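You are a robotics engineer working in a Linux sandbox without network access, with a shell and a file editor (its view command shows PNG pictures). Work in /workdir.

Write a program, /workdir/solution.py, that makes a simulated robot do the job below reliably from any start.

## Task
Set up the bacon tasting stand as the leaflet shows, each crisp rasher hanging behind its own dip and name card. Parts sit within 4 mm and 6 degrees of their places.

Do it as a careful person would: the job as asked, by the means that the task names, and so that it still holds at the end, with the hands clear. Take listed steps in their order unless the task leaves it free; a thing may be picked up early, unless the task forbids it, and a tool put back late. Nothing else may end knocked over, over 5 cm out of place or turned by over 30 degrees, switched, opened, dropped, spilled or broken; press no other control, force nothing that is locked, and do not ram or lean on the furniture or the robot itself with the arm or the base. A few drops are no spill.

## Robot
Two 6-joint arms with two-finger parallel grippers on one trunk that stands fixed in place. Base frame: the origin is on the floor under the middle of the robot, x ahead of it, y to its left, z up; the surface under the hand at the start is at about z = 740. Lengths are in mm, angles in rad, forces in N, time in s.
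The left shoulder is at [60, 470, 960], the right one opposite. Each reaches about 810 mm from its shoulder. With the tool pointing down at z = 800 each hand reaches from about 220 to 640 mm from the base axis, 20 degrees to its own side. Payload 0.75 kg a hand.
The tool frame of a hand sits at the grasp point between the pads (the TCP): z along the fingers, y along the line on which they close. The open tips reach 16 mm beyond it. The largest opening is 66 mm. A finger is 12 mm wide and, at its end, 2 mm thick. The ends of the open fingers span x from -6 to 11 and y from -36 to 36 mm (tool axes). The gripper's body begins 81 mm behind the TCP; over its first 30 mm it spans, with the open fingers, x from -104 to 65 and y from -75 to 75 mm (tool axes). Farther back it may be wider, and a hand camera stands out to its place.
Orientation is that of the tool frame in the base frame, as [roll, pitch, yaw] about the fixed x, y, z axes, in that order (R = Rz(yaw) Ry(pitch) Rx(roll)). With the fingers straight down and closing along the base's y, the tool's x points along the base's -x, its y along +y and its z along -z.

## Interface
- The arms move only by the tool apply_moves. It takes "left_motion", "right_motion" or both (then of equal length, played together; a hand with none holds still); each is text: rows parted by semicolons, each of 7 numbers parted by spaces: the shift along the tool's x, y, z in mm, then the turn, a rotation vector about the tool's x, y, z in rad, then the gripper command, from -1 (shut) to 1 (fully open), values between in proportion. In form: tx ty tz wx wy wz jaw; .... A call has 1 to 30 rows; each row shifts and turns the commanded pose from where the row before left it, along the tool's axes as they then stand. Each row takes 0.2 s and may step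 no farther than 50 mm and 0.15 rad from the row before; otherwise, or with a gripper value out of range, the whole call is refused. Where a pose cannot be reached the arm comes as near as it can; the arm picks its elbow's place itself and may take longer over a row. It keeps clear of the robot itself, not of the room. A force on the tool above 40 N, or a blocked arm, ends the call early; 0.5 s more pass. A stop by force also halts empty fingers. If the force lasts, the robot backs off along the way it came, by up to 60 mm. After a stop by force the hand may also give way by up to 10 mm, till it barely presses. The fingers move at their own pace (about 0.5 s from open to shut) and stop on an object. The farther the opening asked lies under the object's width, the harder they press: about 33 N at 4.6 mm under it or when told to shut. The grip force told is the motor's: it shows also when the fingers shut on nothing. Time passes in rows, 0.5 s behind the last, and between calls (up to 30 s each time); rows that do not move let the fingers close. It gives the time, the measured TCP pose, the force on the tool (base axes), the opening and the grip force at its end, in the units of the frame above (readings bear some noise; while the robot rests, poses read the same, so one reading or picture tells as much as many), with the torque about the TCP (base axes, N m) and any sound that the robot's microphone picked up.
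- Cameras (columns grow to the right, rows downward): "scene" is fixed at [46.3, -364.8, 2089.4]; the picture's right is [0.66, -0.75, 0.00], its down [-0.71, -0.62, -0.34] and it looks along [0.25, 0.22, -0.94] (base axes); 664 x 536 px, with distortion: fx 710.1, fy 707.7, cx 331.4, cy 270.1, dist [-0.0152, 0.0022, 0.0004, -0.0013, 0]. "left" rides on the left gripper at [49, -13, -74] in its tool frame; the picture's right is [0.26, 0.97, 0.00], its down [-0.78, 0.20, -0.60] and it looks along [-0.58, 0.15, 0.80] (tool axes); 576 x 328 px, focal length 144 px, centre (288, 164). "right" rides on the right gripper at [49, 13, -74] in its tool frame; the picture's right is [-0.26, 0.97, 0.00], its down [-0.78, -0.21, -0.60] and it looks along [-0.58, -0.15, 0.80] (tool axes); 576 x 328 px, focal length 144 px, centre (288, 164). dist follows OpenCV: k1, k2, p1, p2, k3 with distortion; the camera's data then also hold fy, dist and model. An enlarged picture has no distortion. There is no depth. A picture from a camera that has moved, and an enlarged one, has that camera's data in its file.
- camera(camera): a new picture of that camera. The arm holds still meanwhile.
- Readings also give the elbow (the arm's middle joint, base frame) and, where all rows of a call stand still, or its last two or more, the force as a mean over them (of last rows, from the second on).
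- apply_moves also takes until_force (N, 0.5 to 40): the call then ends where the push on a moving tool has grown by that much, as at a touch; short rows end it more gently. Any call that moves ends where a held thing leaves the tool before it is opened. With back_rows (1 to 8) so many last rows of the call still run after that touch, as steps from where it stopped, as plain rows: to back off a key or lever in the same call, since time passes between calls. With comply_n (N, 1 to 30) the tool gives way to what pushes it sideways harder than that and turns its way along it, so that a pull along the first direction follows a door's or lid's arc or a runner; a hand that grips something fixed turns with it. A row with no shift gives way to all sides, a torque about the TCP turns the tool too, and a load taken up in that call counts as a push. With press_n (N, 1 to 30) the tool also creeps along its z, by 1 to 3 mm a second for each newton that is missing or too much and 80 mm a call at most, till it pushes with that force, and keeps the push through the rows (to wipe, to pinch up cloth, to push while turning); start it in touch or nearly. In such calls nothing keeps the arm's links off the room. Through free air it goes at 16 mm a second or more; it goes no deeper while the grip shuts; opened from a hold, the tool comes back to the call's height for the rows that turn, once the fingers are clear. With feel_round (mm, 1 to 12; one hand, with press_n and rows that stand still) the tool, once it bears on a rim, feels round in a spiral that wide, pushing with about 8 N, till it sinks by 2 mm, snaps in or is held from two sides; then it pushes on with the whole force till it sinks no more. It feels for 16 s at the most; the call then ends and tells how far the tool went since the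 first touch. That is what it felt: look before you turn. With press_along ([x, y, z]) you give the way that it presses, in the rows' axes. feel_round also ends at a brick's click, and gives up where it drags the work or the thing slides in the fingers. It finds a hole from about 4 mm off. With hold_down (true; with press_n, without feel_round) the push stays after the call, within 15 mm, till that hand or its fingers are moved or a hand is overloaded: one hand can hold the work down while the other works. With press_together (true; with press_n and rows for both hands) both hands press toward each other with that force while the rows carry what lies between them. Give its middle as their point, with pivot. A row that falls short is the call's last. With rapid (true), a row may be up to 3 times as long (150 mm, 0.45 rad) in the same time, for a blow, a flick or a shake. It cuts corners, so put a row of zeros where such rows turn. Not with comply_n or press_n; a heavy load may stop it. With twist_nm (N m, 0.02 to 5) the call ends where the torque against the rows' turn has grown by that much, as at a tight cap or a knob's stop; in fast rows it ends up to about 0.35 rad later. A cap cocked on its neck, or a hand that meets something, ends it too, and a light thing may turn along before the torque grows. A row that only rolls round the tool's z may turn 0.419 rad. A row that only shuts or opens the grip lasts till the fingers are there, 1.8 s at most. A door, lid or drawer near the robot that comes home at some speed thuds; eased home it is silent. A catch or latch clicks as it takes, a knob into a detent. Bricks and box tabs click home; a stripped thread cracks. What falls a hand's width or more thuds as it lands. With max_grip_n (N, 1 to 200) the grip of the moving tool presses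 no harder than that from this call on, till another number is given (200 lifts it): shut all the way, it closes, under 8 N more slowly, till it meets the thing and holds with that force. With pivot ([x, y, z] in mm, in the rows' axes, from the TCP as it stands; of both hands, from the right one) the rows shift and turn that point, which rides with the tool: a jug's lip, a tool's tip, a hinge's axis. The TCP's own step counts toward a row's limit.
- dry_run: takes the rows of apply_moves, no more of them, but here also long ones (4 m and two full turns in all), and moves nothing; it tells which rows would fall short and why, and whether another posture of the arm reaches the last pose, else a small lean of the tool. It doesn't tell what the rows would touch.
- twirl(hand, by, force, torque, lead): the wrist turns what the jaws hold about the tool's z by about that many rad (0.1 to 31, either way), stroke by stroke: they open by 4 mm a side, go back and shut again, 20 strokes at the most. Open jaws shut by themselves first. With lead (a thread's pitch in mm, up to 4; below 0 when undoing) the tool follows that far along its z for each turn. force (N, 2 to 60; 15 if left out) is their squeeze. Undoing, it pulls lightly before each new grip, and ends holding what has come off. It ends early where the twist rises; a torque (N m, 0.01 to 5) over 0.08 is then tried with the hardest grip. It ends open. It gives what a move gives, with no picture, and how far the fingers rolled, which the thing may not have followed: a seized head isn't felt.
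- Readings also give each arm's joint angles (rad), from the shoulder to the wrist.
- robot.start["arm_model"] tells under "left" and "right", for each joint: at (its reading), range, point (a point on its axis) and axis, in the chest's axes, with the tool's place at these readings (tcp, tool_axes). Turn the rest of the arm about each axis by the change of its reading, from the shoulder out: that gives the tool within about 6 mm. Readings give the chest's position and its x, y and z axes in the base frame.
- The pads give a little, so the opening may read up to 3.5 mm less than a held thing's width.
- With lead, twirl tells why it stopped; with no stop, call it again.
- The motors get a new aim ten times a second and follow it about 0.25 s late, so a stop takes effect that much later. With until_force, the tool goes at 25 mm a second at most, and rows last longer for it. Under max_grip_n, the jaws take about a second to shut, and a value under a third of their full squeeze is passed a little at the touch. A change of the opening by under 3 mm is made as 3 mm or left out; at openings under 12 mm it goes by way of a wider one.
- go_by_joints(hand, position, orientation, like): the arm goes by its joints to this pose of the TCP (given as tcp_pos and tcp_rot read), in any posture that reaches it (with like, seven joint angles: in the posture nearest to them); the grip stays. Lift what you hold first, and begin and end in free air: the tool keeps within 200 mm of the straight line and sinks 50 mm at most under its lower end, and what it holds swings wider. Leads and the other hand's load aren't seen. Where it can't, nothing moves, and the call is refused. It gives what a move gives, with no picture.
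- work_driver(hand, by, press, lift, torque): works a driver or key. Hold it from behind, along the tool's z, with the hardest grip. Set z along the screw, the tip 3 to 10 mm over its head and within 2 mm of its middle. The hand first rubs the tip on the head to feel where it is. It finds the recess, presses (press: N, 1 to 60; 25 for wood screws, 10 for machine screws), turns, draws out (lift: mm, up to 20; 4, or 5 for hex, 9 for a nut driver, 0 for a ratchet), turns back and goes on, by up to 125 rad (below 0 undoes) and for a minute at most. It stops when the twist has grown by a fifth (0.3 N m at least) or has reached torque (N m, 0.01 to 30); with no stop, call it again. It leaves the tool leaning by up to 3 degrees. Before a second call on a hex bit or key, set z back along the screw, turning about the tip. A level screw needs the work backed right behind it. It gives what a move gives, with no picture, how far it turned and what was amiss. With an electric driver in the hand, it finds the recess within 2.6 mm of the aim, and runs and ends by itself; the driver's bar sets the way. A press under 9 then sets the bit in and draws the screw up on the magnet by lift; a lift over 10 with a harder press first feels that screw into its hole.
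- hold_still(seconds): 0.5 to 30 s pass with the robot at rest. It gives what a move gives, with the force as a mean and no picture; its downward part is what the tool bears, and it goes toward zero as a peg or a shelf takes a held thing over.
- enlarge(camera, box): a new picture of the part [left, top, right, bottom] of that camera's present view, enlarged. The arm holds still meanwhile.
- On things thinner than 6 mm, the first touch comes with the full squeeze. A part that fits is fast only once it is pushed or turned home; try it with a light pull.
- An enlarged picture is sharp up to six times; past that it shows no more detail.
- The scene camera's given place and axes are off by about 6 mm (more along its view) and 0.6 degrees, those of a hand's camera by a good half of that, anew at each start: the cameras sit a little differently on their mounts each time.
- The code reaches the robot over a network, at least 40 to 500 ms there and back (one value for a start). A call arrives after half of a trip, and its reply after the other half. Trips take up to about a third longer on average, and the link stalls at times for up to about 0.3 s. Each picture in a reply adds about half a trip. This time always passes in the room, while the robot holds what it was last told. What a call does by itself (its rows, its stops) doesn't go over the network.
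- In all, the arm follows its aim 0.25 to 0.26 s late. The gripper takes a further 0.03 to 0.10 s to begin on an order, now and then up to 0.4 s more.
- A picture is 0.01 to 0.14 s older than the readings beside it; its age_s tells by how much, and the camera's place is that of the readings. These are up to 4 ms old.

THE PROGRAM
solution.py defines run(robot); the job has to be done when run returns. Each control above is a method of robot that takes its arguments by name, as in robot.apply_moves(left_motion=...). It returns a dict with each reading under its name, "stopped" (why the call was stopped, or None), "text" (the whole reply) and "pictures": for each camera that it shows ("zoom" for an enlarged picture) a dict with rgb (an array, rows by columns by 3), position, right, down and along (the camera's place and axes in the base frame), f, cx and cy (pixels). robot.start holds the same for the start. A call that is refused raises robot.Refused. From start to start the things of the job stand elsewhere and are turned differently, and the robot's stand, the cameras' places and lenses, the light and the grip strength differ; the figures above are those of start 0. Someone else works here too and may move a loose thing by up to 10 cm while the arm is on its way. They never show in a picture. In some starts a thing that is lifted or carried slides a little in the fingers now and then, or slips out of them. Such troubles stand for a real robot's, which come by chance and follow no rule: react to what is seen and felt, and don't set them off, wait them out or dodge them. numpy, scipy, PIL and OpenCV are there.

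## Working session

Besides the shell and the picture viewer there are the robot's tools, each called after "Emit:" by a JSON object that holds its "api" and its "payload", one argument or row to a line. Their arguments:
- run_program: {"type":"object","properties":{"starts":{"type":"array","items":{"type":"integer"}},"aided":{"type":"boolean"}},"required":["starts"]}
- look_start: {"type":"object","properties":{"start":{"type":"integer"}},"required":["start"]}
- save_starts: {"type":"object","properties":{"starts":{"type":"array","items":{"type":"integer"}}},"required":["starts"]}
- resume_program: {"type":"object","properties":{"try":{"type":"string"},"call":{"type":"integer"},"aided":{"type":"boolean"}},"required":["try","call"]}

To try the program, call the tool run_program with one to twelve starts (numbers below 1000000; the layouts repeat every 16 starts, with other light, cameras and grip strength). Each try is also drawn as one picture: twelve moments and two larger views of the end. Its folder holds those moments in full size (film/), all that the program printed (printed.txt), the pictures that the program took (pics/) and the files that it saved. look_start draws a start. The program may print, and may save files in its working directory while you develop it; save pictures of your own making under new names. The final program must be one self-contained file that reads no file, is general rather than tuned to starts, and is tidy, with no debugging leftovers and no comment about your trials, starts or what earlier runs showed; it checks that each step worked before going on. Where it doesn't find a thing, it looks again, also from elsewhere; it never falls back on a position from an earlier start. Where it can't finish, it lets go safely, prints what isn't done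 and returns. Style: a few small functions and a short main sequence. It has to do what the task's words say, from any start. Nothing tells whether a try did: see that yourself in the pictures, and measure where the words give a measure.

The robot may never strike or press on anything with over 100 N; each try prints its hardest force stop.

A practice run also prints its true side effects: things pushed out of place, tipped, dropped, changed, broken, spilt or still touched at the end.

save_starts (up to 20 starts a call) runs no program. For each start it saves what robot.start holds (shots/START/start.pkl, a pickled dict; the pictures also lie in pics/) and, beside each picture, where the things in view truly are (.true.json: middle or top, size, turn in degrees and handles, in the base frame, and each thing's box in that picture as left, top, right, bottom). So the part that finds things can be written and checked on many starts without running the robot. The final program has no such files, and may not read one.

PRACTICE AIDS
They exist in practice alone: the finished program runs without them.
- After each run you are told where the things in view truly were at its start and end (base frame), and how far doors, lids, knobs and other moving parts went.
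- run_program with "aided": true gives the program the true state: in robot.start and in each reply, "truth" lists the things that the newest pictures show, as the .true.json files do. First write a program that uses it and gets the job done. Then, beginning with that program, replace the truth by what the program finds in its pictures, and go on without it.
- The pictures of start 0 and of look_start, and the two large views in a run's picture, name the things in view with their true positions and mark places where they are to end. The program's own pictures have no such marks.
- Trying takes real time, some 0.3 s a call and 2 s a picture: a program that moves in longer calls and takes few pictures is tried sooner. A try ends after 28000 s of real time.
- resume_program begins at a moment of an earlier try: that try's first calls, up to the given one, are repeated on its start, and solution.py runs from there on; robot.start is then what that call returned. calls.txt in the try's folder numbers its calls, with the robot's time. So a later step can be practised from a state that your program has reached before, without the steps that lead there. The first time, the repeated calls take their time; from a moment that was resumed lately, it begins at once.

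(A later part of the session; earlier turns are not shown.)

View /workdir/tmp/a.png

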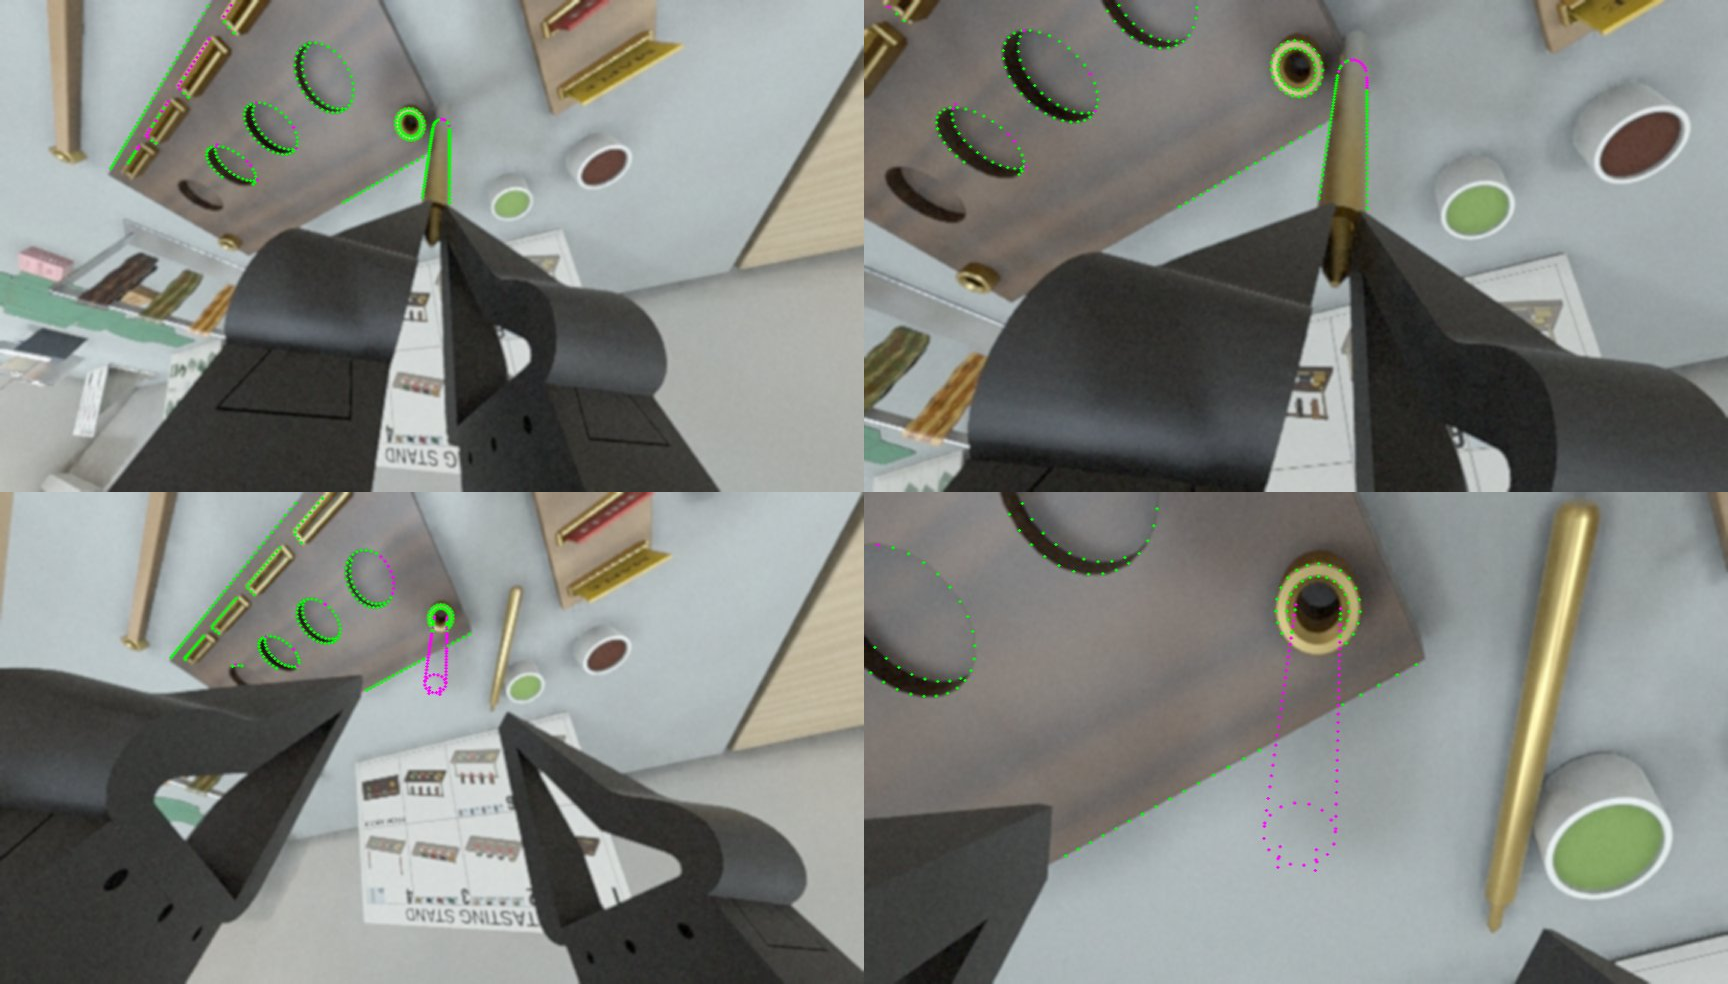

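```bash
cd /workdir && ls && wc -l src/* && cat src/a_base.py src/b_things.py
```

```text
__pycache__
build.sh
dev
pics
runs
shots
solution.py
src
start0
tmp
  109 src/a_base.py
  273 src/b_things.py
  159 src/c_vision.py
  172 src/d_arm.py
  132 src/e_world.py
  155 src/f_travel.py
  126 src/g_plan.py
  160 src/h_work.py
 1286 total
"""Sets up the bacon tasting stand in the leaflet's order: cups, cards, posts, rail, rashers.

Lengths are in mm and poses are 4 x 4 matrices. Every thing is found by fitting a model of its
edges to the pictures; the arms are calibrated against the stand before the work begins.
"""
import itertools
from dataclasses import dataclass, replace

import cv2
import numpy as np
from scipy.optimize import least_squares, linear_sum_assignment
from scipy.spatial import ConvexHull
from scipy.spatial.transform import Rotation

TABLE = 740.0
DEG = np.pi / 180
inv, norm = np.linalg.inv, np.linalg.norm


class Trouble(Exception):
    """A step did not work out."""


# ---------------------------------------------------------------- poses and kinematics

def pose(rotation=np.eye(3), position=(0, 0, 0)):
    T = np.eye(4)
    T[:3, :3], T[:3, 3] = rotation, position
    return T


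def rz(a):
    c, s = np.cos(a), np.sin(a)
    return np.array([[c, -s, 0], [s, c, 0], [0, 0, 1]])


def ry(a):
    c, s = np.cos(a), np.sin(a)
    return np.array([[c, 0, s], [0, 1, 0], [-s, 0, c]])


def turn(vector):
    return cv2.Rodrigues(np.array(vector, float))[0]


def rotvec(R):
    return Rotation.from_matrix(R).as_rotvec()


def at(x=0, y=0, z=0, yaw=0):
    return pose(rz(yaw), (x, y, z))


def twist(v):
    return pose(turn(v[:3]), v[3:6])


def untwist(T):
    return np.r_[rotvec(T[:3, :3]), T[:3, 3]]


def carry(T, points):
    return np.asarray(points, float) @ T[:3, :3].T + T[:3, 3]


def wrap(angle):
    return (angle + np.pi) % (2 * np.pi) - np.pi


def yaw_of(T):
    return np.arctan2(T[1, 0], T[0, 0])


def lean_of(T):
    return np.arccos(np.clip(T[2, 2], -1, 1))


def levelled(T, z=TABLE):
    return at(*T[:2, 3], z, yaw_of(T))


def grid(*axes):
    return np.array(list(itertools.product(*axes)), float)


def spread(half, step):
    return np.arange(-(half // step), half // step + 1) * step


UPPER_ARM, FOREARM, HAND = np.array([59.55, 0, 300]), 300.0, 199.7


def forward(q):
    """The tool's pose from the shoulder at these joint angles."""
    upper = rz(q[0]) @ ry(q[1])
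    fore = upper @ ry(q[2])
    tool = fore @ rz(q[3]) @ ry(q[4]) @ rz(q[5])
    return pose(tool, upper @ UPPER_ARM + FOREARM * fore[:, 2] + HAND * tool[:, 2])


def inverse(T):
    """The elbow-up joint angles of a tool pose; the elbow is straight where it is out of reach."""
    wrist, a, crank = T[:3, 3] - HAND * T[:3, 2], norm(UPPER_ARM), np.arctan2(*UPPER_ARM[::2])
    bend = np.arccos(np.clip((wrist @ wrist - a * a - FOREARM ** 2) / (2 * a * FOREARM), -1, 1))
    swing = np.arctan2(wrist[1], wrist[0])
    lift = np.arctan2(norm(wrist[:2]), wrist[2]) - np.arctan2(FOREARM * np.sin(bend), a + FOREARM * np.cos(bend))
    M = (rz(swing) @ ry(lift + bend)).T @ T[:3, :3]
    return np.array([swing, lift - crank, bend + crank, np.arctan2(M[1, 2], M[0, 2]),
                     np.arccos(np.clip(M[2, 2], -1, 1)), np.arctan2(M[2, 1], -M[2, 0])])


# ---------------------------------------------------------------- shapes
# An edge is a row of: point, tangent, direction to the inside, colour step towards the inside.

def tone(*rgb):
    return np.array(rgb) / norm(rgb)


DARK, LIGHT, ANY = tone(-1, -1, -1), tone(1, 1, 1), np.zeros(3)
BRASS, WOOD, VIVID = tone(.55, .25, -.8), tone(.5, -.1, -.85), tone(.1, -.3, -1)


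def stroke(a, b, inward, colour, spacing=4):
    a, b = np.array(a, float), np.array(b, float)
    n = max(3, int(norm(b - a) / spacing))
    rest = np.full((n, 9), [*(b - a) / norm(b - a), *inward, *colour])
    return np.hstack([a + (np.arange(n)[:, None] + .5) / n * (b - a), rest])


def ring(centre, radius, colour, n=24):
    a = np.arange(n) * 2 * np.pi / n
    out = np.stack([np.cos(a), np.sin(a), 0 * a], 1)
    return np.hstack([centre + radius * out, out @ rz(-np.pi / 2), -out, np.full((n, 3), colour)])


def polygon(corners, colour, spacing=4):
    corners = np.array(corners, float)
    return np.vstack([stroke(a, b, corners.mean(0) - (a + b) / 2, colour, spacing)
                      for a, b in zip(corners, np.roll(corners, 1, 0))])


def rectangle(x, y, half_x, half_y, z, colour, spacing=4):
    edges = polygon([(x + i * half_x, y + j * half_y, z) for i, j in ((1, 1), (-1, 1), (-1, -1), (1, -1))], colour, spacing)
    edges[:, 6:9] /= norm(edges[:, 6:9], axis=1, keepdims=True)
    return edges


def moved(edges, T):
    return np.hstack([carry(T, edges[:, :3]), edges[:, 3:6] @ T[:3, :3].T, edges[:, 6:9] @ T[:3, :3].T, edges[:, 9:]])


def far(edges, eye, slope=0.0):
    """Those edges whose inside is turned to the eye; a negative slope takes more of them."""
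    sight = eye - edges[:, :3]
    return edges[np.sum(sight * edges[:, 6:9], 1) > slope * abs(sight[:, 2])]


def near(edges, eye, slope=0.0):
    sight = eye - edges[:, :3]
    return edges[np.sum(sight * edges[:, 6:9], 1) <= slope * abs(sight[:, 2])]


def flanks(eye, radius, low, high, colour, spacing=3):
    """The two outlines of an upright cylinder."""
    half, spacing = np.arccos(radius / max(norm(eye[:2]), radius)), spacing * norm(eye - [0, 0, high]) / (norm(eye[:2]) + 1)
    outs = [rz(np.arctan2(eye[1], eye[0]) + s * half)[:, 0] for s in (-1, 1)]
    return np.vstack([stroke(radius * o + [0, 0, low], radius * o + [0, 0, high], -o, colour, spacing) for o in outs])


def outline(eye, low, high, colour, spacing=4, along=(0, 1, 2)):
    """A box's outline, as far as it runs along these axes."""
    ends, found = np.array([low, high], float), [np.zeros((0, 12))]
    seen = np.array([eye < ends[0], eye > ends[1]])
    for k, s, t in itertools.product(along, (0, 1), (0, 1)):
        i, j = (k + 1) % 3, (k + 2) % 3
        if seen[s, i] != seen[t, j]:
            a, inward = ends.copy(), np.zeros(3)
            a[:, i], a[:, j], inward[i], inward[j] = ends[s, i], ends[t, j], 1 - 2 * s, 1 - 2 * t
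            found.append(stroke(*a, inward, colour, spacing))
    return np.vstack(found)


class Solid:
    """A convex body."""

    def __init__(self, corners):
        self.corners = np.array(corners, float)
        self.planes = np.unique(ConvexHull(self.corners).equations.round(6), axis=0)


def box(low, high):
    return Solid(grid(*zip(low, high)))


def column(x, y, radius, low, high):
    return Solid(np.vstack([ring((x, y, z), radius * 1.02, ANY, 12)[:, :3] for z in (low, high)]))


class Bodies:
    """Solids in their places, each with its owner: a list of (owner, pose, solid)."""

    def __init__(self, placed):
        self.owners = [owner for owner, _, _ in placed]
        self.corners = [carry(T, solid.corners) for _, T, solid in placed]
        self.planes = [solid.planes @ inv(T) for _, T, solid in placed]
        self.packed = [(np.vstack(rows), np.cumsum([0] + [len(r) for r in rows[:-1]])) if placed else None
                       for rows in (self.corners, self.planes)]

    def beyond(self, other):
        """For each of these solids and each of the other's, how far the latter lies outside a face of the former."""
        (planes, plane_starts), (corners, corner_starts) = self.packed[1], other.packed[0]
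        heights = planes[:, :3] @ corners.T + planes[:, 3:]
        return np.maximum.reduceat(np.minimum.reduceat(heights, corner_starts, 1), plane_starts, 0)

    def gap(self, other):
        return np.maximum(self.beyond(other), other.beyond(self).T).min()


# ---------------------------------------------------------------- the things of the job

COLUMNS = {'maple': -120, 'pepper': -40, 'chilli': 40, 'herb': 120}
BOARD, WELL_Y, WELL_Z, SLOT_Y, SOCKET_X, SOCKET_Y, SOCKET_Z, SHOULDER = 22, -12, 8, -68, 168, 50, 8, 150
SOCKETS, HOLDER_SLOTS = (-SOCKET_X, SOCKET_X), (-72, -24, 24, 72)
STAND_FACE, STAND_FOOT = rectangle(0, 0, 190, 85, BOARD - .4, DARK, 7), rectangle(0, 0, 190, 85, 0, DARK, 14)
WELL_RIMS = np.vstack([ring((x, WELL_Y, BOARD - .4), 24, DARK, 32) for x in COLUMNS.values()])
STAND_LIPS = np.vstack([rectangle(x, SLOT_Y, 31.05, 4.8, 31.25, LIGHT, 5) for x in COLUMNS.values()])
SOCKET_RIMS = np.vstack([ring((x, SOCKET_Y, 36), r, c) for x in SOCKETS for r, c in ((13, LIGHT), (9.6, DARK))])
HOLDER_LIPS = np.vstack([rectangle(0, y, 31.05, 4.8, 21.25, LIGHT, 8) for y in HOLDER_SLOTS])
EYE_RIMS, EYE_FEET, EYE_HOLES = (np.vstack([ring((x, 0, z), r, c) for x in SOCKETS])
                                 for z, r, c in ((14, 10.3, BRASS), (0, 10.3, BRASS), (14, 6.35, DARK)))
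SHEET = pose(turn([61.2 * DEG, 0, 0]), (0, 0, 3))


def stand_edges(eye):
    rims = far(WELL_RIMS, eye, .15)
    floors = rims * ([1] * 9 + [-1] * 3) - 13.2 * np.eye(12)[2]
    rims = WELL_RIMS if norm(eye) < 400 else rims
    return [far(STAND_FACE, eye), near(STAND_FOOT, eye, -.15), rims, floors, far(STAND_LIPS, eye, -.05), SOCKET_RIMS]


def leaflet_edges(eye):
    return [moved(edges, SHEET) for edges in (rectangle(0, 151.5, 210, 151.5, 0, ANY, 20), rectangle(152, 64, 45, 20.5, 0, DARK, 8),
                                              polygon([(-196, 189, 0), (-117, 173, 0), (-105, 195, 0), (-182, 210, 0)], DARK, 8))]


def rack_edges(eye):
    return [rectangle(0, 0, 144.5, 39.5, 3, ANY, 8), outline(eye, (-130, -5, 106), (130, 5, 116), ANY, 12, along=[0]),
            *[outline(eye, (x - 1.5, -11.5, 3), (x + 1.5, 11.5, 116), ANY, 12) for x in (-135, 135)]]


def holder_edges(eye):
    return [outline(eye, (-37.7, -89.7, 0), (37.7, 89.7, 12), WOOD, 6), far(HOLDER_LIPS, eye, -.05)]


def block_edges(eye):
    return [outline(eye, (-50, -25, 0), (50, 25, 29.6), WOOD)]


def cup_edges(eye):
    return [ring((0, 0, 35), 20.25, VIVID, 36), far(ring((0, 0, 35), 22.8, LIGHT, 36), eye, -.1),
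            flanks(eye, 23, 5, 33, ANY, 2), near(ring((0, 0, 2), 22.8, ANY, 36), eye, -.2)]


def card_edges(eye):
    return [outline(eye, (-27.9, -.9, 0), (27.9, .9, 44), VIVID, 2)]


def post_edges(eye):
    top = ring((0, 0, SHOULDER), 7, BRASS, 16)
    return [flanks(eye, 7, 3, SHOULDER, BRASS, 2.5), flanks(eye, 3.45, SHOULDER + 3, 163, BRASS, 2), far(top, eye, -.1),
            near(top, eye, -.1) * ([1] * 9 + [0] * 3), near(ring((0, 0, .5), 6.8, ANY, 32), eye, -.03)]


def rail_edges(eye):
    return [outline(eye, (-156, -5, 0), (156, 5, 14), WOOD, 4, along=[0]), EYE_HOLES,
            far(EYE_RIMS[abs(EYE_RIMS[:, 0]) > 160], eye, -.1), near(EYE_FEET[abs(EYE_FEET[:, 0]) > 160], eye, -.15)]


def rasher_edges(eye):
    end = np.sign(eye[0])
    found = [stroke((-14.7 * end, -6, 1.8), (-14.7 * end, 6, 1.8), (end, 0, 0), VIVID, 1.2),
             stroke((14.7 * end, -5, 0), (14.7 * end, 5, 0), (-end, 0, 1), VIVID, 1.2)]
    for s in (-1, 1):
        if s * eye[1] > 8.3 - eye[2] / 15:
            found += [stroke((x, s * 8.3, -3), (x, s * 11, -45), (-x, 0, 0), VIVID, 5) for x in (-14.7, 14.7)]
        else:
            found += [stroke((-13, s * 7.8, 1), (13, s * 7.8, 1), (0, -s, -1), VIVID, 2.5),
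                      stroke((14.7 * end, s * 8.3, -3), (14.7 * end, s * 10, -30), (-end, -s, 0), ANY, 5)]
    return found


def finger_edges(eye):
    """The tips of the open fingers."""
    return [stroke(np.multiply(a, [1, s, 1]), np.multiply(b, [1, s, 1]), inward, DARK, 1.5) for s in (-1, 1)
            for a, b, inward in (((6.9, 36.3, 15), (12.8, 49, -14), (-1, -s, 0)), ((-1.5, 33, 15.5), (5.5, 33, 15.5), (0, 0, -1)),
                                 ((-2.9, 33, 15), (-10.6, 34.9, -14), (1, 0, 0)))]


@dataclass(eq=False)
class Kind:
    """What things of one sort look like, and how they are handled."""
    name: str
    edges: callable
    solids: list
    sketch: tuple = None         # how coarsely, and by how many of its groups of edges, it is searched for
    period: float = 180          # degrees after which it looks the same; 0 if it is round
    core: object = None          # points that show its flavour's colour
    palette: dict = None         # those colours, as tint() gives them
    width: float = 0             # between the pads
    opening: float = 66
    force: float = 200
    depth: float = 0             # how far it sinks into the snug part of its seat
    lift: float = 0              # how far it must rise to be well clear
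    grasps: tuple = ()           # the fingertips' x and z on it, and the hand's tilt in degrees
    leans: tuple = ((0,), (0,))  # sideways leans in degrees that it bears when taken and when put
    slopes: tuple = (0,)         # of its way out of the seat, along its x
    asides: tuple = ((), ())     # sideways shifts for a good look at it when seated and when held
    corner: float = 0            # the x of the corner by which it is led in first, if any

    def __post_init__(self):
        self.corners = np.vstack([np.zeros(3)] + [solid.corners for solid in self.solids])
        self.radius, self.top = norm(self.corners[:, :2], axis=1).max(), self.corners[:, 2].max()

    def sketched(self, riders=()):
        """A stand-in to search for, with the (part, pose) that it bears."""
        return replace(self, edges=lambda eye: self.edges(eye)[:self.sketch[1]] + [
            moved(part.kind.seen_from(eye, seat)[::2], seat) for part, seat in riders])

    def seen_from(self, eye, T):
        return np.vstack(self.edges(carry(inv(T), eye)))


STAND = Kind('stand', stand_edges, [box((-190, -85, 0), (190, 85, BOARD))]
             + [box((x - 31, SLOT_Y - 4.6, BOARD), (x + 31, SLOT_Y + 4.6, 31)) for x in COLUMNS.values()]
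             + [column(x, SOCKET_Y, 12.6, BOARD, 36) for x in SOCKETS], (6.5, 2), 360)
LEAFLET = Kind('leaflet', leaflet_edges, [Solid([(x, y, z) for x in (-215, 215) for y, z in ((-5, 0), (145, 275), (230, 0))])], (8, 3), 360)
RACK = Kind('rack', rack_edges, [box((-145, -40, 0), (145, 40, 3)), box((-135, -5, 106), (135, 5, 116))]
            + [box((x - 2, -12, 3), (x + 2, 12, 117)) for x in (-135, 135)], (4.5, 4))
HOLDER = Kind('card holder', holder_edges, [box((-38, -90, 0), (38, 90, 12))]
              + [box((-31, y - 4.6, 12), (31, y + 4.6, 21)) for y in HOLDER_SLOTS], (4, 1))
BLOCK = Kind('post block', block_edges, [box((-50, -25, 0), (50, 25, 30))], (3.5, 1))
CUP = Kind('cup', cup_edges, [column(0, 0, 23, 0, 36)], (1.4, 4), 0, grid(spread(12, 4), spread(12, 4), [33]),
           {'maple': (1.25, .96), 'pepper': (.31, .1), 'chilli': (.78, .05), 'herb': (.5, .77)},
           46, 66, 15, 14, 29, [(0, 21, t) for t in (0, 10, 20, 28, 35, 42, 50)] + [(0, 27, 36), (0, 27, 43)])
CARD = Kind('card', card_edges, [box((-28, -1, 0), (28, 1, 44))], None, 180, grid(spread(24, 4), [0], [18, 22, 32, 36, 40]),
            {'maple': (.59, .42), 'pepper': (.12, .08), 'chilli': (.45, .08), 'herb': (.1, .3)},
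            2, 24, 200, 9.3, 24, [(x, 31, t) for x, t in ((0, 0), (0, 15), (0, 28), (-8, 35), (-16, 40))], ((0, 4, -4, 8, -8), (0, 3, -3, 6, -6)),
            asides=((28, -54, 15), (-14, 16)), corner=28)
POST = Kind('post', post_edges, [column(0, 0, 7, 0, SHOULDER), column(0, 0, 3.5, SHOULDER, 171)], None, 0, None, None,
            14, 46, 200, 26, 41, [(0, z, t) for z, t in ((120, 10), (120, 25), (105, 40), (88, 50), (75, 60))],
            asides=((), (-24, 24)))
RAIL = Kind('rail', rail_edges, [box((-158, -5, 0), (158, 5, 14))] + [column(x, 0, 10, 0, 14) for x in SOCKETS], (3.5, 4), 180, None, None,
            10, 36, 200, 21, 36, [(x, 4.5 + t / 30, t) for x, t in ((0, 0), (0, 15), (0, 28), (-25, 35), (-50, 38))], ((0, 4, -4, 8, -8), (0,)))
RASHER = Kind('rasher', rasher_edges, [Solid([(x, s * y, z) for x in (-15, 15) for s in (-1, 1) for y, z in ((8.4, 2), (16, -85))])],
              None, 180, grid(spread(10, 2), [-4, 0, 4], [-2, 1]),
              {'maple': (1.09, .63), 'pepper': (.29, .07), 'chilli': (.86, .14), 'herb': (.56, .48)},
              17, 42, 8, 10, 98, [(x, -8, t) for x, t in ((0, 0), (0, 15), (0, 28), (-4, 39))], ((0, 5, -5), (0, 8, -8, 15, -15)), (0, -.4, -.8))


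CARD_HUES = {'maple': tone(.35, .45, -.8), 'pepper': DARK, 'chilli': tone(.7, -.55, -.45), 'herb': tone(-.75, .65, -.1)}


class Thing:
    """One thing: its pose T as last seen, what it stands in or hangs on, its seat there, and its pose on the finished stand."""

    def __init__(self, kind, label='', goal=None):
        self.kind, self.label, self.goal = kind, label, goal
        self.T, self.support, self.seat, self.lost = np.eye(4), None, np.eye(4), True

    def __str__(self):
        return ('the %s %s' % (self.label, self.kind.name)).replace('  ', ' ')

    @property
    def known(self):
        return not self.lost and (self.support is None or self.support.known)

    @property
    def home(self):
        return self.support.T @ self.seat if self.support else self.seat

    def bodies(self, T=None):
        return [(self, self.T if T is None else T, solid) for solid in self.kind.solids]
```

```bash
cd /workdir && cat src/c_vision.py src/d_arm.py
```

```text
# ---------------------------------------------------------------- seeing

def sample(image, pixels, how=cv2.INTER_LINEAR, border=cv2.BORDER_REPLICATE):
    return cv2.remap(image, pixels.astype(np.float32), None, how, borderMode=border)


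def strength(steps, colour):
    """How far colour steps go the expected way; their size where any way will do."""
    size = np.sqrt(np.einsum('...i,...i', steps, steps))
    return np.where(colour.any(-1), np.einsum('...i,...i', steps, colour), 0.7 * size)


class View:
    """A picture, its camera's pose, and the hands and other bodies that may stand in the way."""

    def __init__(self, picture, T, hands=(), bodies=()):
        self.T, self.f, self.centre = T, picture['f'], np.array([picture['cx'], picture['cy']]) - 0.5
        self.rgb = cv2.GaussianBlur(picture['rgb'].astype(np.float32), (0, 0), 0.8)
        self.hands, self.bodies = [*hands], Bodies([*hands, *bodies])

    def pixels(self, points):
        local = (points - self.T[:3, 3]) @ self.T[:3, :3]
        return local[..., :2] / np.maximum(local[..., 2:], 1) * self.f + self.centre

    def pixel_size(self, points):
        return np.maximum((points - self.T[:3, 3]) @ self.T[:3, 2], 1) / self.f

    def shows(self, points, owner=None):
        pixels, eye = self.pixels(points), self.T[:3, 3]
        seen = ((pixels > 3) & (pixels < np.array(self.rgb.shape[1::-1]) - 4)).all(1)
        if self.bodies.owners and seen.any():
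            (planes, starts), rays = self.bodies.packed[1], points[seen] - eye
            slope = rays @ planes[:, :3].T
            crossing = (0.7 - planes[:, :3] @ eye - planes[:, 3]) / np.where(slope == 0, 1e-9, slope)
            enters = np.maximum.reduceat(np.where(slope < 0, crossing, 0), starts, 1)
            leaves = np.minimum.reduceat(np.where(slope >= 0, crossing, 9), starts, 1)
            hidden = (enters < leaves) & ((1 - enters) * norm(rays, axis=1, keepdims=True) > 4)
            seen[seen] = ~hidden[:, [other is not owner for other in self.bodies.owners]].any(1)
        return seen

    def edges(self, thing, T):
        """The thing's edges that this view should show if it stood at T."""
        edges = thing.kind.seen_from(self.T[:3, 3], T)
        if thing.kind is CARD and thing.label:
            edges[:, 9:] = CARD_HUES[thing.label]
        return edges[self.shows(carry(T, edges[:, :3]), thing)]

    def normals(self, edges, T):
        """Where the edges lie in the picture, and the direction across them to the inside."""
        pixels, ahead, inside = (self.pixels(carry(T, edges[:, :3] + 0.05 * d)) for d in (0, edges[:, 3:6], edges[:, 6:9]))
        across = (ahead - pixels)[:, ::-1] * [-1, 1]
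        across *= np.sign(np.sum(across * (inside - pixels), 1, keepdims=True))
        return pixels, across / (norm(across, axis=1, keepdims=True) + 1e-12)

    def match(self, edges, T, reach):
        """For each edge the best colour step within reach (px): its pixel, its normal, and if there is one."""
        pixels, across = self.normals(edges, T)
        offsets = spread(reach + 2, 0.5)
        profile = sample(self.rgb, pixels[:, None] + across[:, None] * offsets[:, None], cv2.INTER_CUBIC)
        steps = strength((profile[:, 2:] - profile[:, :-2]) / (profile.mean(1, keepdims=True) + 15), edges[:, None, 9:])
        before, here, after, offsets = steps[:, :-2], steps[:, 1:-1], steps[:, 2:], offsets[2:-2]
        merit = ((here > before) & (here >= after)) * np.minimum(here, 0.3) * np.exp(-0.5 * (offsets / reach) ** 2)
        best = np.arange(len(edges)), merit.argmax(1)
        shift = offsets[best[1]] + 0.25 * (before - after)[best] / np.minimum((before + after - 2 * here)[best], -1e-9)
        found = merit[best] > 0.035
        return pixels + across * np.where(found, shift, 0)[:, None], across, found

    def tint(self, thing, T):
        """How red and how green the thing is, measured by the table's brightness and less any white gloss."""
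        points = carry(T, thing.kind.core)
        seen = self.shows(points, thing)
        table = np.percentile(self.rgb[::8, ::8], 75, axis=(0, 1))
        light = (sample(self.rgb, self.pixels(points[seen] if seen.any() else points)[None])[0] / table) ** 2.2
        return np.sqrt(np.median(light - light.min(1, keepdims=True), 0))[:2]


def search(view, kind, poses, shifts, blur):
    """Tries each pose with each shift; gives each pose at its best shift, best first."""
    results, slopes = [], {}
    for T in poses:
        edges = kind.seen_from(view.T[:3, 3], T)
        edges = edges[np.linspace(0, len(edges) - 1, 64).astype(int)]
        points = carry(T, edges[:, :3])
        sigma = 1.5 ** round(np.log(np.clip(blur / np.median(view.pixel_size(points)), 1, 25)) / np.log(1.5))
        if sigma not in slopes:
            shade = cv2.GaussianBlur(np.log(view.rgb + 15), (0, 0), sigma)
            slopes[sigma] = [cv2.Sobel(shade, -1, i, 1 - i, scale=sigma * 0.31) for i in (1, 0)]
        across, pixels = view.normals(edges, T)[1].astype(np.float32), view.pixels(points + shifts[:, None])
        steps = sum(sample(slopes[sigma][i], pixels, border=cv2.BORDER_CONSTANT) * across[:, i:i + 1] for i in (0, 1))
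        merit = np.tanh(strength(steps, edges[:, 9:].astype(np.float32)) / 0.1).sum(1)
        results.append((merit.max(), at(*shifts[merit.argmax()]) @ T))
    return [T for _, T in sorted(results, key=lambda result: -result[0])]


def nearby(view, kind, T, reach):
    """The likeliest pose within reach of T, at the same height."""
    blur = 1 + reach / 25
    yaws = spread(min(reach / kind.radius, .5), 2.5 * blur / kind.radius) if kind.period else [0]
    steps = spread(reach, 1.5 * blur)
    return search(view, kind, [T @ at(yaw=yaw) for yaw in yaws], grid(steps, steps, [0]), blur)[0]


def on_table(view, kind, others, count):
    """Likely poses anywhere on the table, clear of the other bodies."""
    blur, tile, picks, corners = kind.sketch[0], 220 if kind.period else 60, [], kind.solids[0].corners
    step, steps = 2.5 * blur / kind.radius, spread(tile / 2 + blur, 2 * blur)
    yaws = spread(.9, step) - np.pi / 2 if kind.name == LEAFLET.name else np.arange(0, max(kind.period * DEG, step), step)
    tiles = grid(np.arange(190 + tile / 2, 850, tile), np.arange(-720 + tile / 2, 500, tile))
    for T in search(view, kind, [at(x, y, TABLE, yaw) for x, y in tiles for yaw in yaws], grid(steps, steps, [0]), blur):
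        fresh = all(abs(carry(T, corners) - carry(U, corners)).max() > 16 + 4 * blur for U in picks)
        if fresh and Bodies(Thing(kind).bodies(T)).gap(others) > -12:
            picks.append(T)
            if len(picks) == count:
                break
    return picks


@dataclass
class Fit:
    share: float                 # of the edges that agree
    T: np.ndarray
    certainty: np.ndarray        # the information matrix of a twist of the pose


def fit(views, thing, T, doubt, reach, about=None):
    """Fits a pose to the edges found within reach (mm). It is good to doubt beforehand:
    turns in degrees, then shifts, on its own axes or those of about."""
    about = T if about is None else about
    rest, doubt, x = inv(about) @ T, np.multiply(doubt, [DEG] * 3 + [1] * 3), np.zeros(6)
    for span in reach * np.array([1, .7, .45, .3, .15, 0, 0]):
        seen = []
        for view in views:
            edges = view.edges(thing, T)
            if len(edges) > 3:
                size = np.median(view.pixel_size(carry(T, edges[:, :3])))
                grain = np.hypot(0.4, 0.15 / size)
                radius = np.clip(span / size, 1.5 + 2 * grain, 30)
                seen.append((view, carry(rest, edges[:, :3]), *view.match(edges, T, radius), grain, radius / 4))
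        if not seen:
            return Fit(0.0, T, np.zeros((6, 6)))

        def errors(x):
            U = about @ twist(x)
            return np.concatenate([np.sum((view.pixels(carry(U, p)) - m) * n, 1) for view, p, m, n, *_ in seen])
        found, grain, scale, count = np.hstack([np.broadcast_arrays(*s[4:], s[4].sum()) for s in seen])
        error = errors(x)
        jacobian = np.stack([errors(x + d) - error for d in np.eye(6) * 1e-5], 1) / 1e-5
        for _ in range(3):
            weighted = jacobian.T * found / (1 + (error / scale) ** 2) / (grain ** 2 * np.maximum(1, count / 25))
            x = x - np.linalg.solve(weighted @ jacobian + np.diag(doubt ** -2.0), weighted @ error + x / doubt ** 2)
            error = errors(x)
        T = about @ twist(x) @ rest
    return Fit(np.sum(found * (abs(error) < 2.5 * grain)) / (len(found) + 5), T, weighted @ jacobian)


def best_of(fits):
    return max(fits, key=lambda found: found.share)


# ---------------------------------------------------------------- the arms

DOWN, TIP = np.diag([-1.0, 1.0, -1.0]), np.array([2.0, 0, 16])
LOWER = np.array([-2.9, -1.6, 0.5, -2.2, 0.27, -2.85])
UPPER = np.array([2.9, 1.17, 2.85, 2.2, 2.1, 2.85])
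SAG = np.array([[0, -17, 0, 0, 0, 0], [0, -6.5, -9, 0, 0, 0], [0, -1.5, -2.5, 0, -5.5, 0]]) * 1e-3
PLAY = np.array([3, 6, 6, 2, 4.5, 3]) * 1e-3
FINGER = Solid([(TIP[0] + s * half, y, z) for half, ys, z in ((5.3, (0, 2.5), 16), (24, (4, 33), -50)) for s in (-1, 1) for y in ys])
KNUCKLE = box((-26, 4, -85), (30, 42, -46))
HAND_BODY = [box((-44, -78, -132), (32, 78, -79)), box((-107, -31, -138), (0, 31, -78)),
             box((0, -30, -112), (67, 30, -64)), box((-48, -48, -250), (48, 48, -130))]
FOREARM_BODY = box((-45, -45, -FOREARM), (45, 45, 0))
GRIPPER = Thing(Kind('gripper', finger_edges, []))


def matrix_of(picture):
    axes = np.stack([picture['right'], picture['down'], picture['along']], 1)
    return pose(Rotation.from_matrix(axes).as_matrix(), picture['position'])


def sag(q):
    """How far each joint's command must lead it to bear the upper arm, the forearm and the hand."""
    return np.sin(q[1] + np.array([0.2, q[2], q[2] + q[4]])) @ SAG


def line(A, B, step=20.0):
    """The poses on the straight way from A to B."""
    shift, spin = B[:3, 3] - A[:3, 3], rotvec(A[:3, :3].T @ B[:3, :3])
    n = int(max(norm(shift) / step, norm(spin) / 0.12)) + 1
    return [pose(A[:3, :3] @ turn(spin * t), A[:3, 3] + shift * t) for t in np.arange(1, n + 1) / n]


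def fingers(T, gap):
    mirrors = [T @ np.diag([1, s, 1, 1]) @ at(0, gap / 2) for s in (-1, 1)]
    return [(GRIPPER, U, solid) for U in mirrors for solid in (FINGER, KNUCKLE)]


def enlarge(robot, camera, view, points):
    """A picture of that part of a camera's whole view which holds the points."""
    size = np.array(view.rgb.shape[1::-1])
    pixels = np.clip(view.pixels(points), 0, size)
    span = size * np.clip(np.max((np.ptp(pixels, axis=0) + 12) / size), 1 / 6, 1)
    corner = np.clip((pixels.min(0) + pixels.max(0) - span) / 2, 0, size - span)
    return robot.enlarge(camera=camera, box=[int(v) for v in (*corner, *corner + span)])['pictures']['zoom']


class Arm:
    """One arm. It corrects for the errors of its footing and its joints' zeros, and for how far each
    joint trails its command: by a sag, plus a play whose sign is that of the joint's last motion."""

    def __init__(self, robot, side):
        self.robot, self.side, self.sign = robot, side, 1 if side == 'left' else -1
        self.shoulder = np.array([60.0, 470 * self.sign, 960])
        self.footing, self.zeros, self.bias, self.play = at(*self.shoulder), np.zeros(6), np.zeros(6), PLAY.copy()
        self.opening, self.load, self.held, self.origin = 66.0, None, None, None
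        self.read(robot.start)
        self.command, self.lens = self.q + 0.9 * sag(self.q), robot.start['pictures'][side]
        self.mount = self.given_mount = inv(self.tool) @ matrix_of(self.lens)
        self.parked = self.unpolar([self.sign * np.pi / 2, 300, 120, 0, 0, 0])

    def read(self, reply):
        """Takes in a reply. The coarse joint readings are refined by the finer pose reading."""
        told = pose(Rotation.from_euler('xyz', reply[self.side + '_tcp_rot']).as_matrix(), reply[self.side + '_tcp_pos'] - self.shoulder)
        coarse = np.delete(reply[self.side + '_joint angles'], 2) * np.where([1, 0, 0, 1, 0, 1], -self.sign, 1)
        self.gap = reply[self.side + '_finger_gap']
        self.note(least_squares(lambda q: np.r_[(q - coarse) / 6e-4, untwist(inv(told) @ forward(q)) / np.repeat([1e-3, .08], 3)],
                                coarse, max_nfev=3).x)

    def note(self, q):
        self.q = q
        if self.load:
            self.load.T = self.tool @ self.held

    @property
    def tool(self):
        return self.footing @ forward(self.q + self.zeros)

    def angles_at(self, T):
        """What the joints read when the tool is truly at this pose."""
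        return inverse(inv(self.footing) @ T) - self.zeros

    def strain(self, T):
        """How far (rad) the joints lie beyond their comfortable range at this pose; below 0 within it."""
        q = self.angles_at(T)
        return max((LOWER - q).max(), (q - UPPER).max())

    def within_reach(self, T):
        """The pose, drawn towards the shoulder as far as need be."""
        wrist = T[:3, 3] - HAND * T[:3, 2] - self.shoulder
        excess = max(0, 1 - np.sqrt(max(585 ** 2 - wrist[2] ** 2, 0)) / norm(wrist[:2]))
        return at(*-excess * wrist[:2]) @ T

    def bodies(self, T, gap):
        q = self.angles_at(T)
        forearm = pose(rz(q[0]) @ ry(q[1] + q[2]), T[:3, 3] - HAND * T[:3, 2])
        return fingers(T, gap) + [(GRIPPER, T, solid) for solid in HAND_BODY] + [(GRIPPER, forearm, FOREARM_BODY)]

    def rows_to(self, q):
        """The rows that take the command to these joint angles."""
        poses = [forward(self.command)] + line(forward(self.command), forward(q), 45)
        self.command = q
        return [' '.join('%.6f' % v for v in (*np.roll(untwist(inv(A) @ B), 3), self.opening / 33 - 1)) for A, B in zip(poses, poses[1:])]

    def send(self, rows, **options):
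        for i in range(0, len(rows), 30):
            reply = self.robot.apply_moves(**{self.side + '_motion': ';'.join(rows[i:i + 30])}, **options)
            self.read(reply)
            if reply['stopped']:
                self.command = self.q
                if self.load and 'left the tool' in reply['stopped']:
                    self.load.lost, self.load = True, None
                raise Trouble('the %s arm was stopped: %s' % (self.side, reply['stopped']))

    def follow(self, poses, learn=True):
        """Moves through the poses and then slackens, so that friction holds the joints still."""
        rows, last, way = [], self.q, np.zeros(6)
        for q in map(self.angles_at, poses):
            moving = abs(q - last) > 1e-3
            way, last = np.where(moving, np.sign(q - last), way), np.where(moving, q, last)
            slack, lead = q + sag(q) + self.bias, way * (self.play + np.eye(6)[1] * 0.4 * abs(sag(q)))
            rows += self.rows_to(slack + lead)
        for share in np.linspace(1, 0, 4):
            rows += self.rows_to(slack + share * lead)
        self.aim, self.way = slack + lead, way
        self.send(rows)
        short = np.clip(q - self.q, -0.012, 0.012) * abs(way) * learn
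        self.bias, self.play = self.bias + 0.45 * short, self.play + 0.05 * way * short

    def move(self, T, step=12.0, learn=True):
        self.follow(line(self.tool, T, step), learn)

    def miss(self, T, point=TIP):
        """How far a point that rides with the tool lies from where pose T would put it."""
        return carry(self.tool, point) - carry(T, point)

    def settle(self, T, within, point=TIP):
        for _ in range(4):
            if norm(self.miss(T, point) * [1, 1, .6]) < within:
                return
            self.move(T, 4)

    def grip(self, opening, force=200):
        self.opening = opening
        self.send(self.rows_to(self.command) * 4, max_grip_n=force)

    def polar(self, T):
        """A pose as swing, radius and height about the shoulder, heading from the swing, and lean."""
        x, y, z = T[:3, 3] - self.shoulder
        swing, upright = np.arctan2(y, x), T[:3, :3] @ DOWN
        heading = np.arctan2(upright[1, 0] - upright[0, 1], upright[0, 0] + upright[1, 1])
        return np.r_[swing, np.hypot(x, y), z, wrap(heading - swing), rotvec(rz(-heading) @ upright)[:2]]

    def unpolar(self, p):
        return pose(rz(p[0] + p[3]) @ turn([*p[4:], 0]) @ DOWN, self.shoulder + rz(p[0]) @ [p[1], 0, p[2]])

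    def arc(self, A, B):
        """The poses on the way round the shoulder from A to B, eased at both ends."""
        a, b = self.polar(A), self.polar(B)
        n = int(np.max(abs(b - a) * [max(a[1], b[1]) / 28, 1 / 28, 1 / 28, 10, 10, 10])) + 2
        t = np.arange(1, n + 1) / n
        return [self.within_reach(self.unpolar(a + (b - a) * s)) for s in t - np.sin(2 * np.pi * t) / 16]

    def snap(self, points=None):
        """A picture from the hand's camera, enlarged about the points; it also renews the joint readings."""
        if points is None:
            picture = self.robot.camera(camera=self.side)['pictures'][self.side]
        else:
            picture = enlarge(self.robot, self.side, View(self.lens, self.tool @ self.mount), points)
        self.note(inverse(at(*-self.shoulder) @ matrix_of(picture) @ inv(self.given_mount)))
        return picture
```

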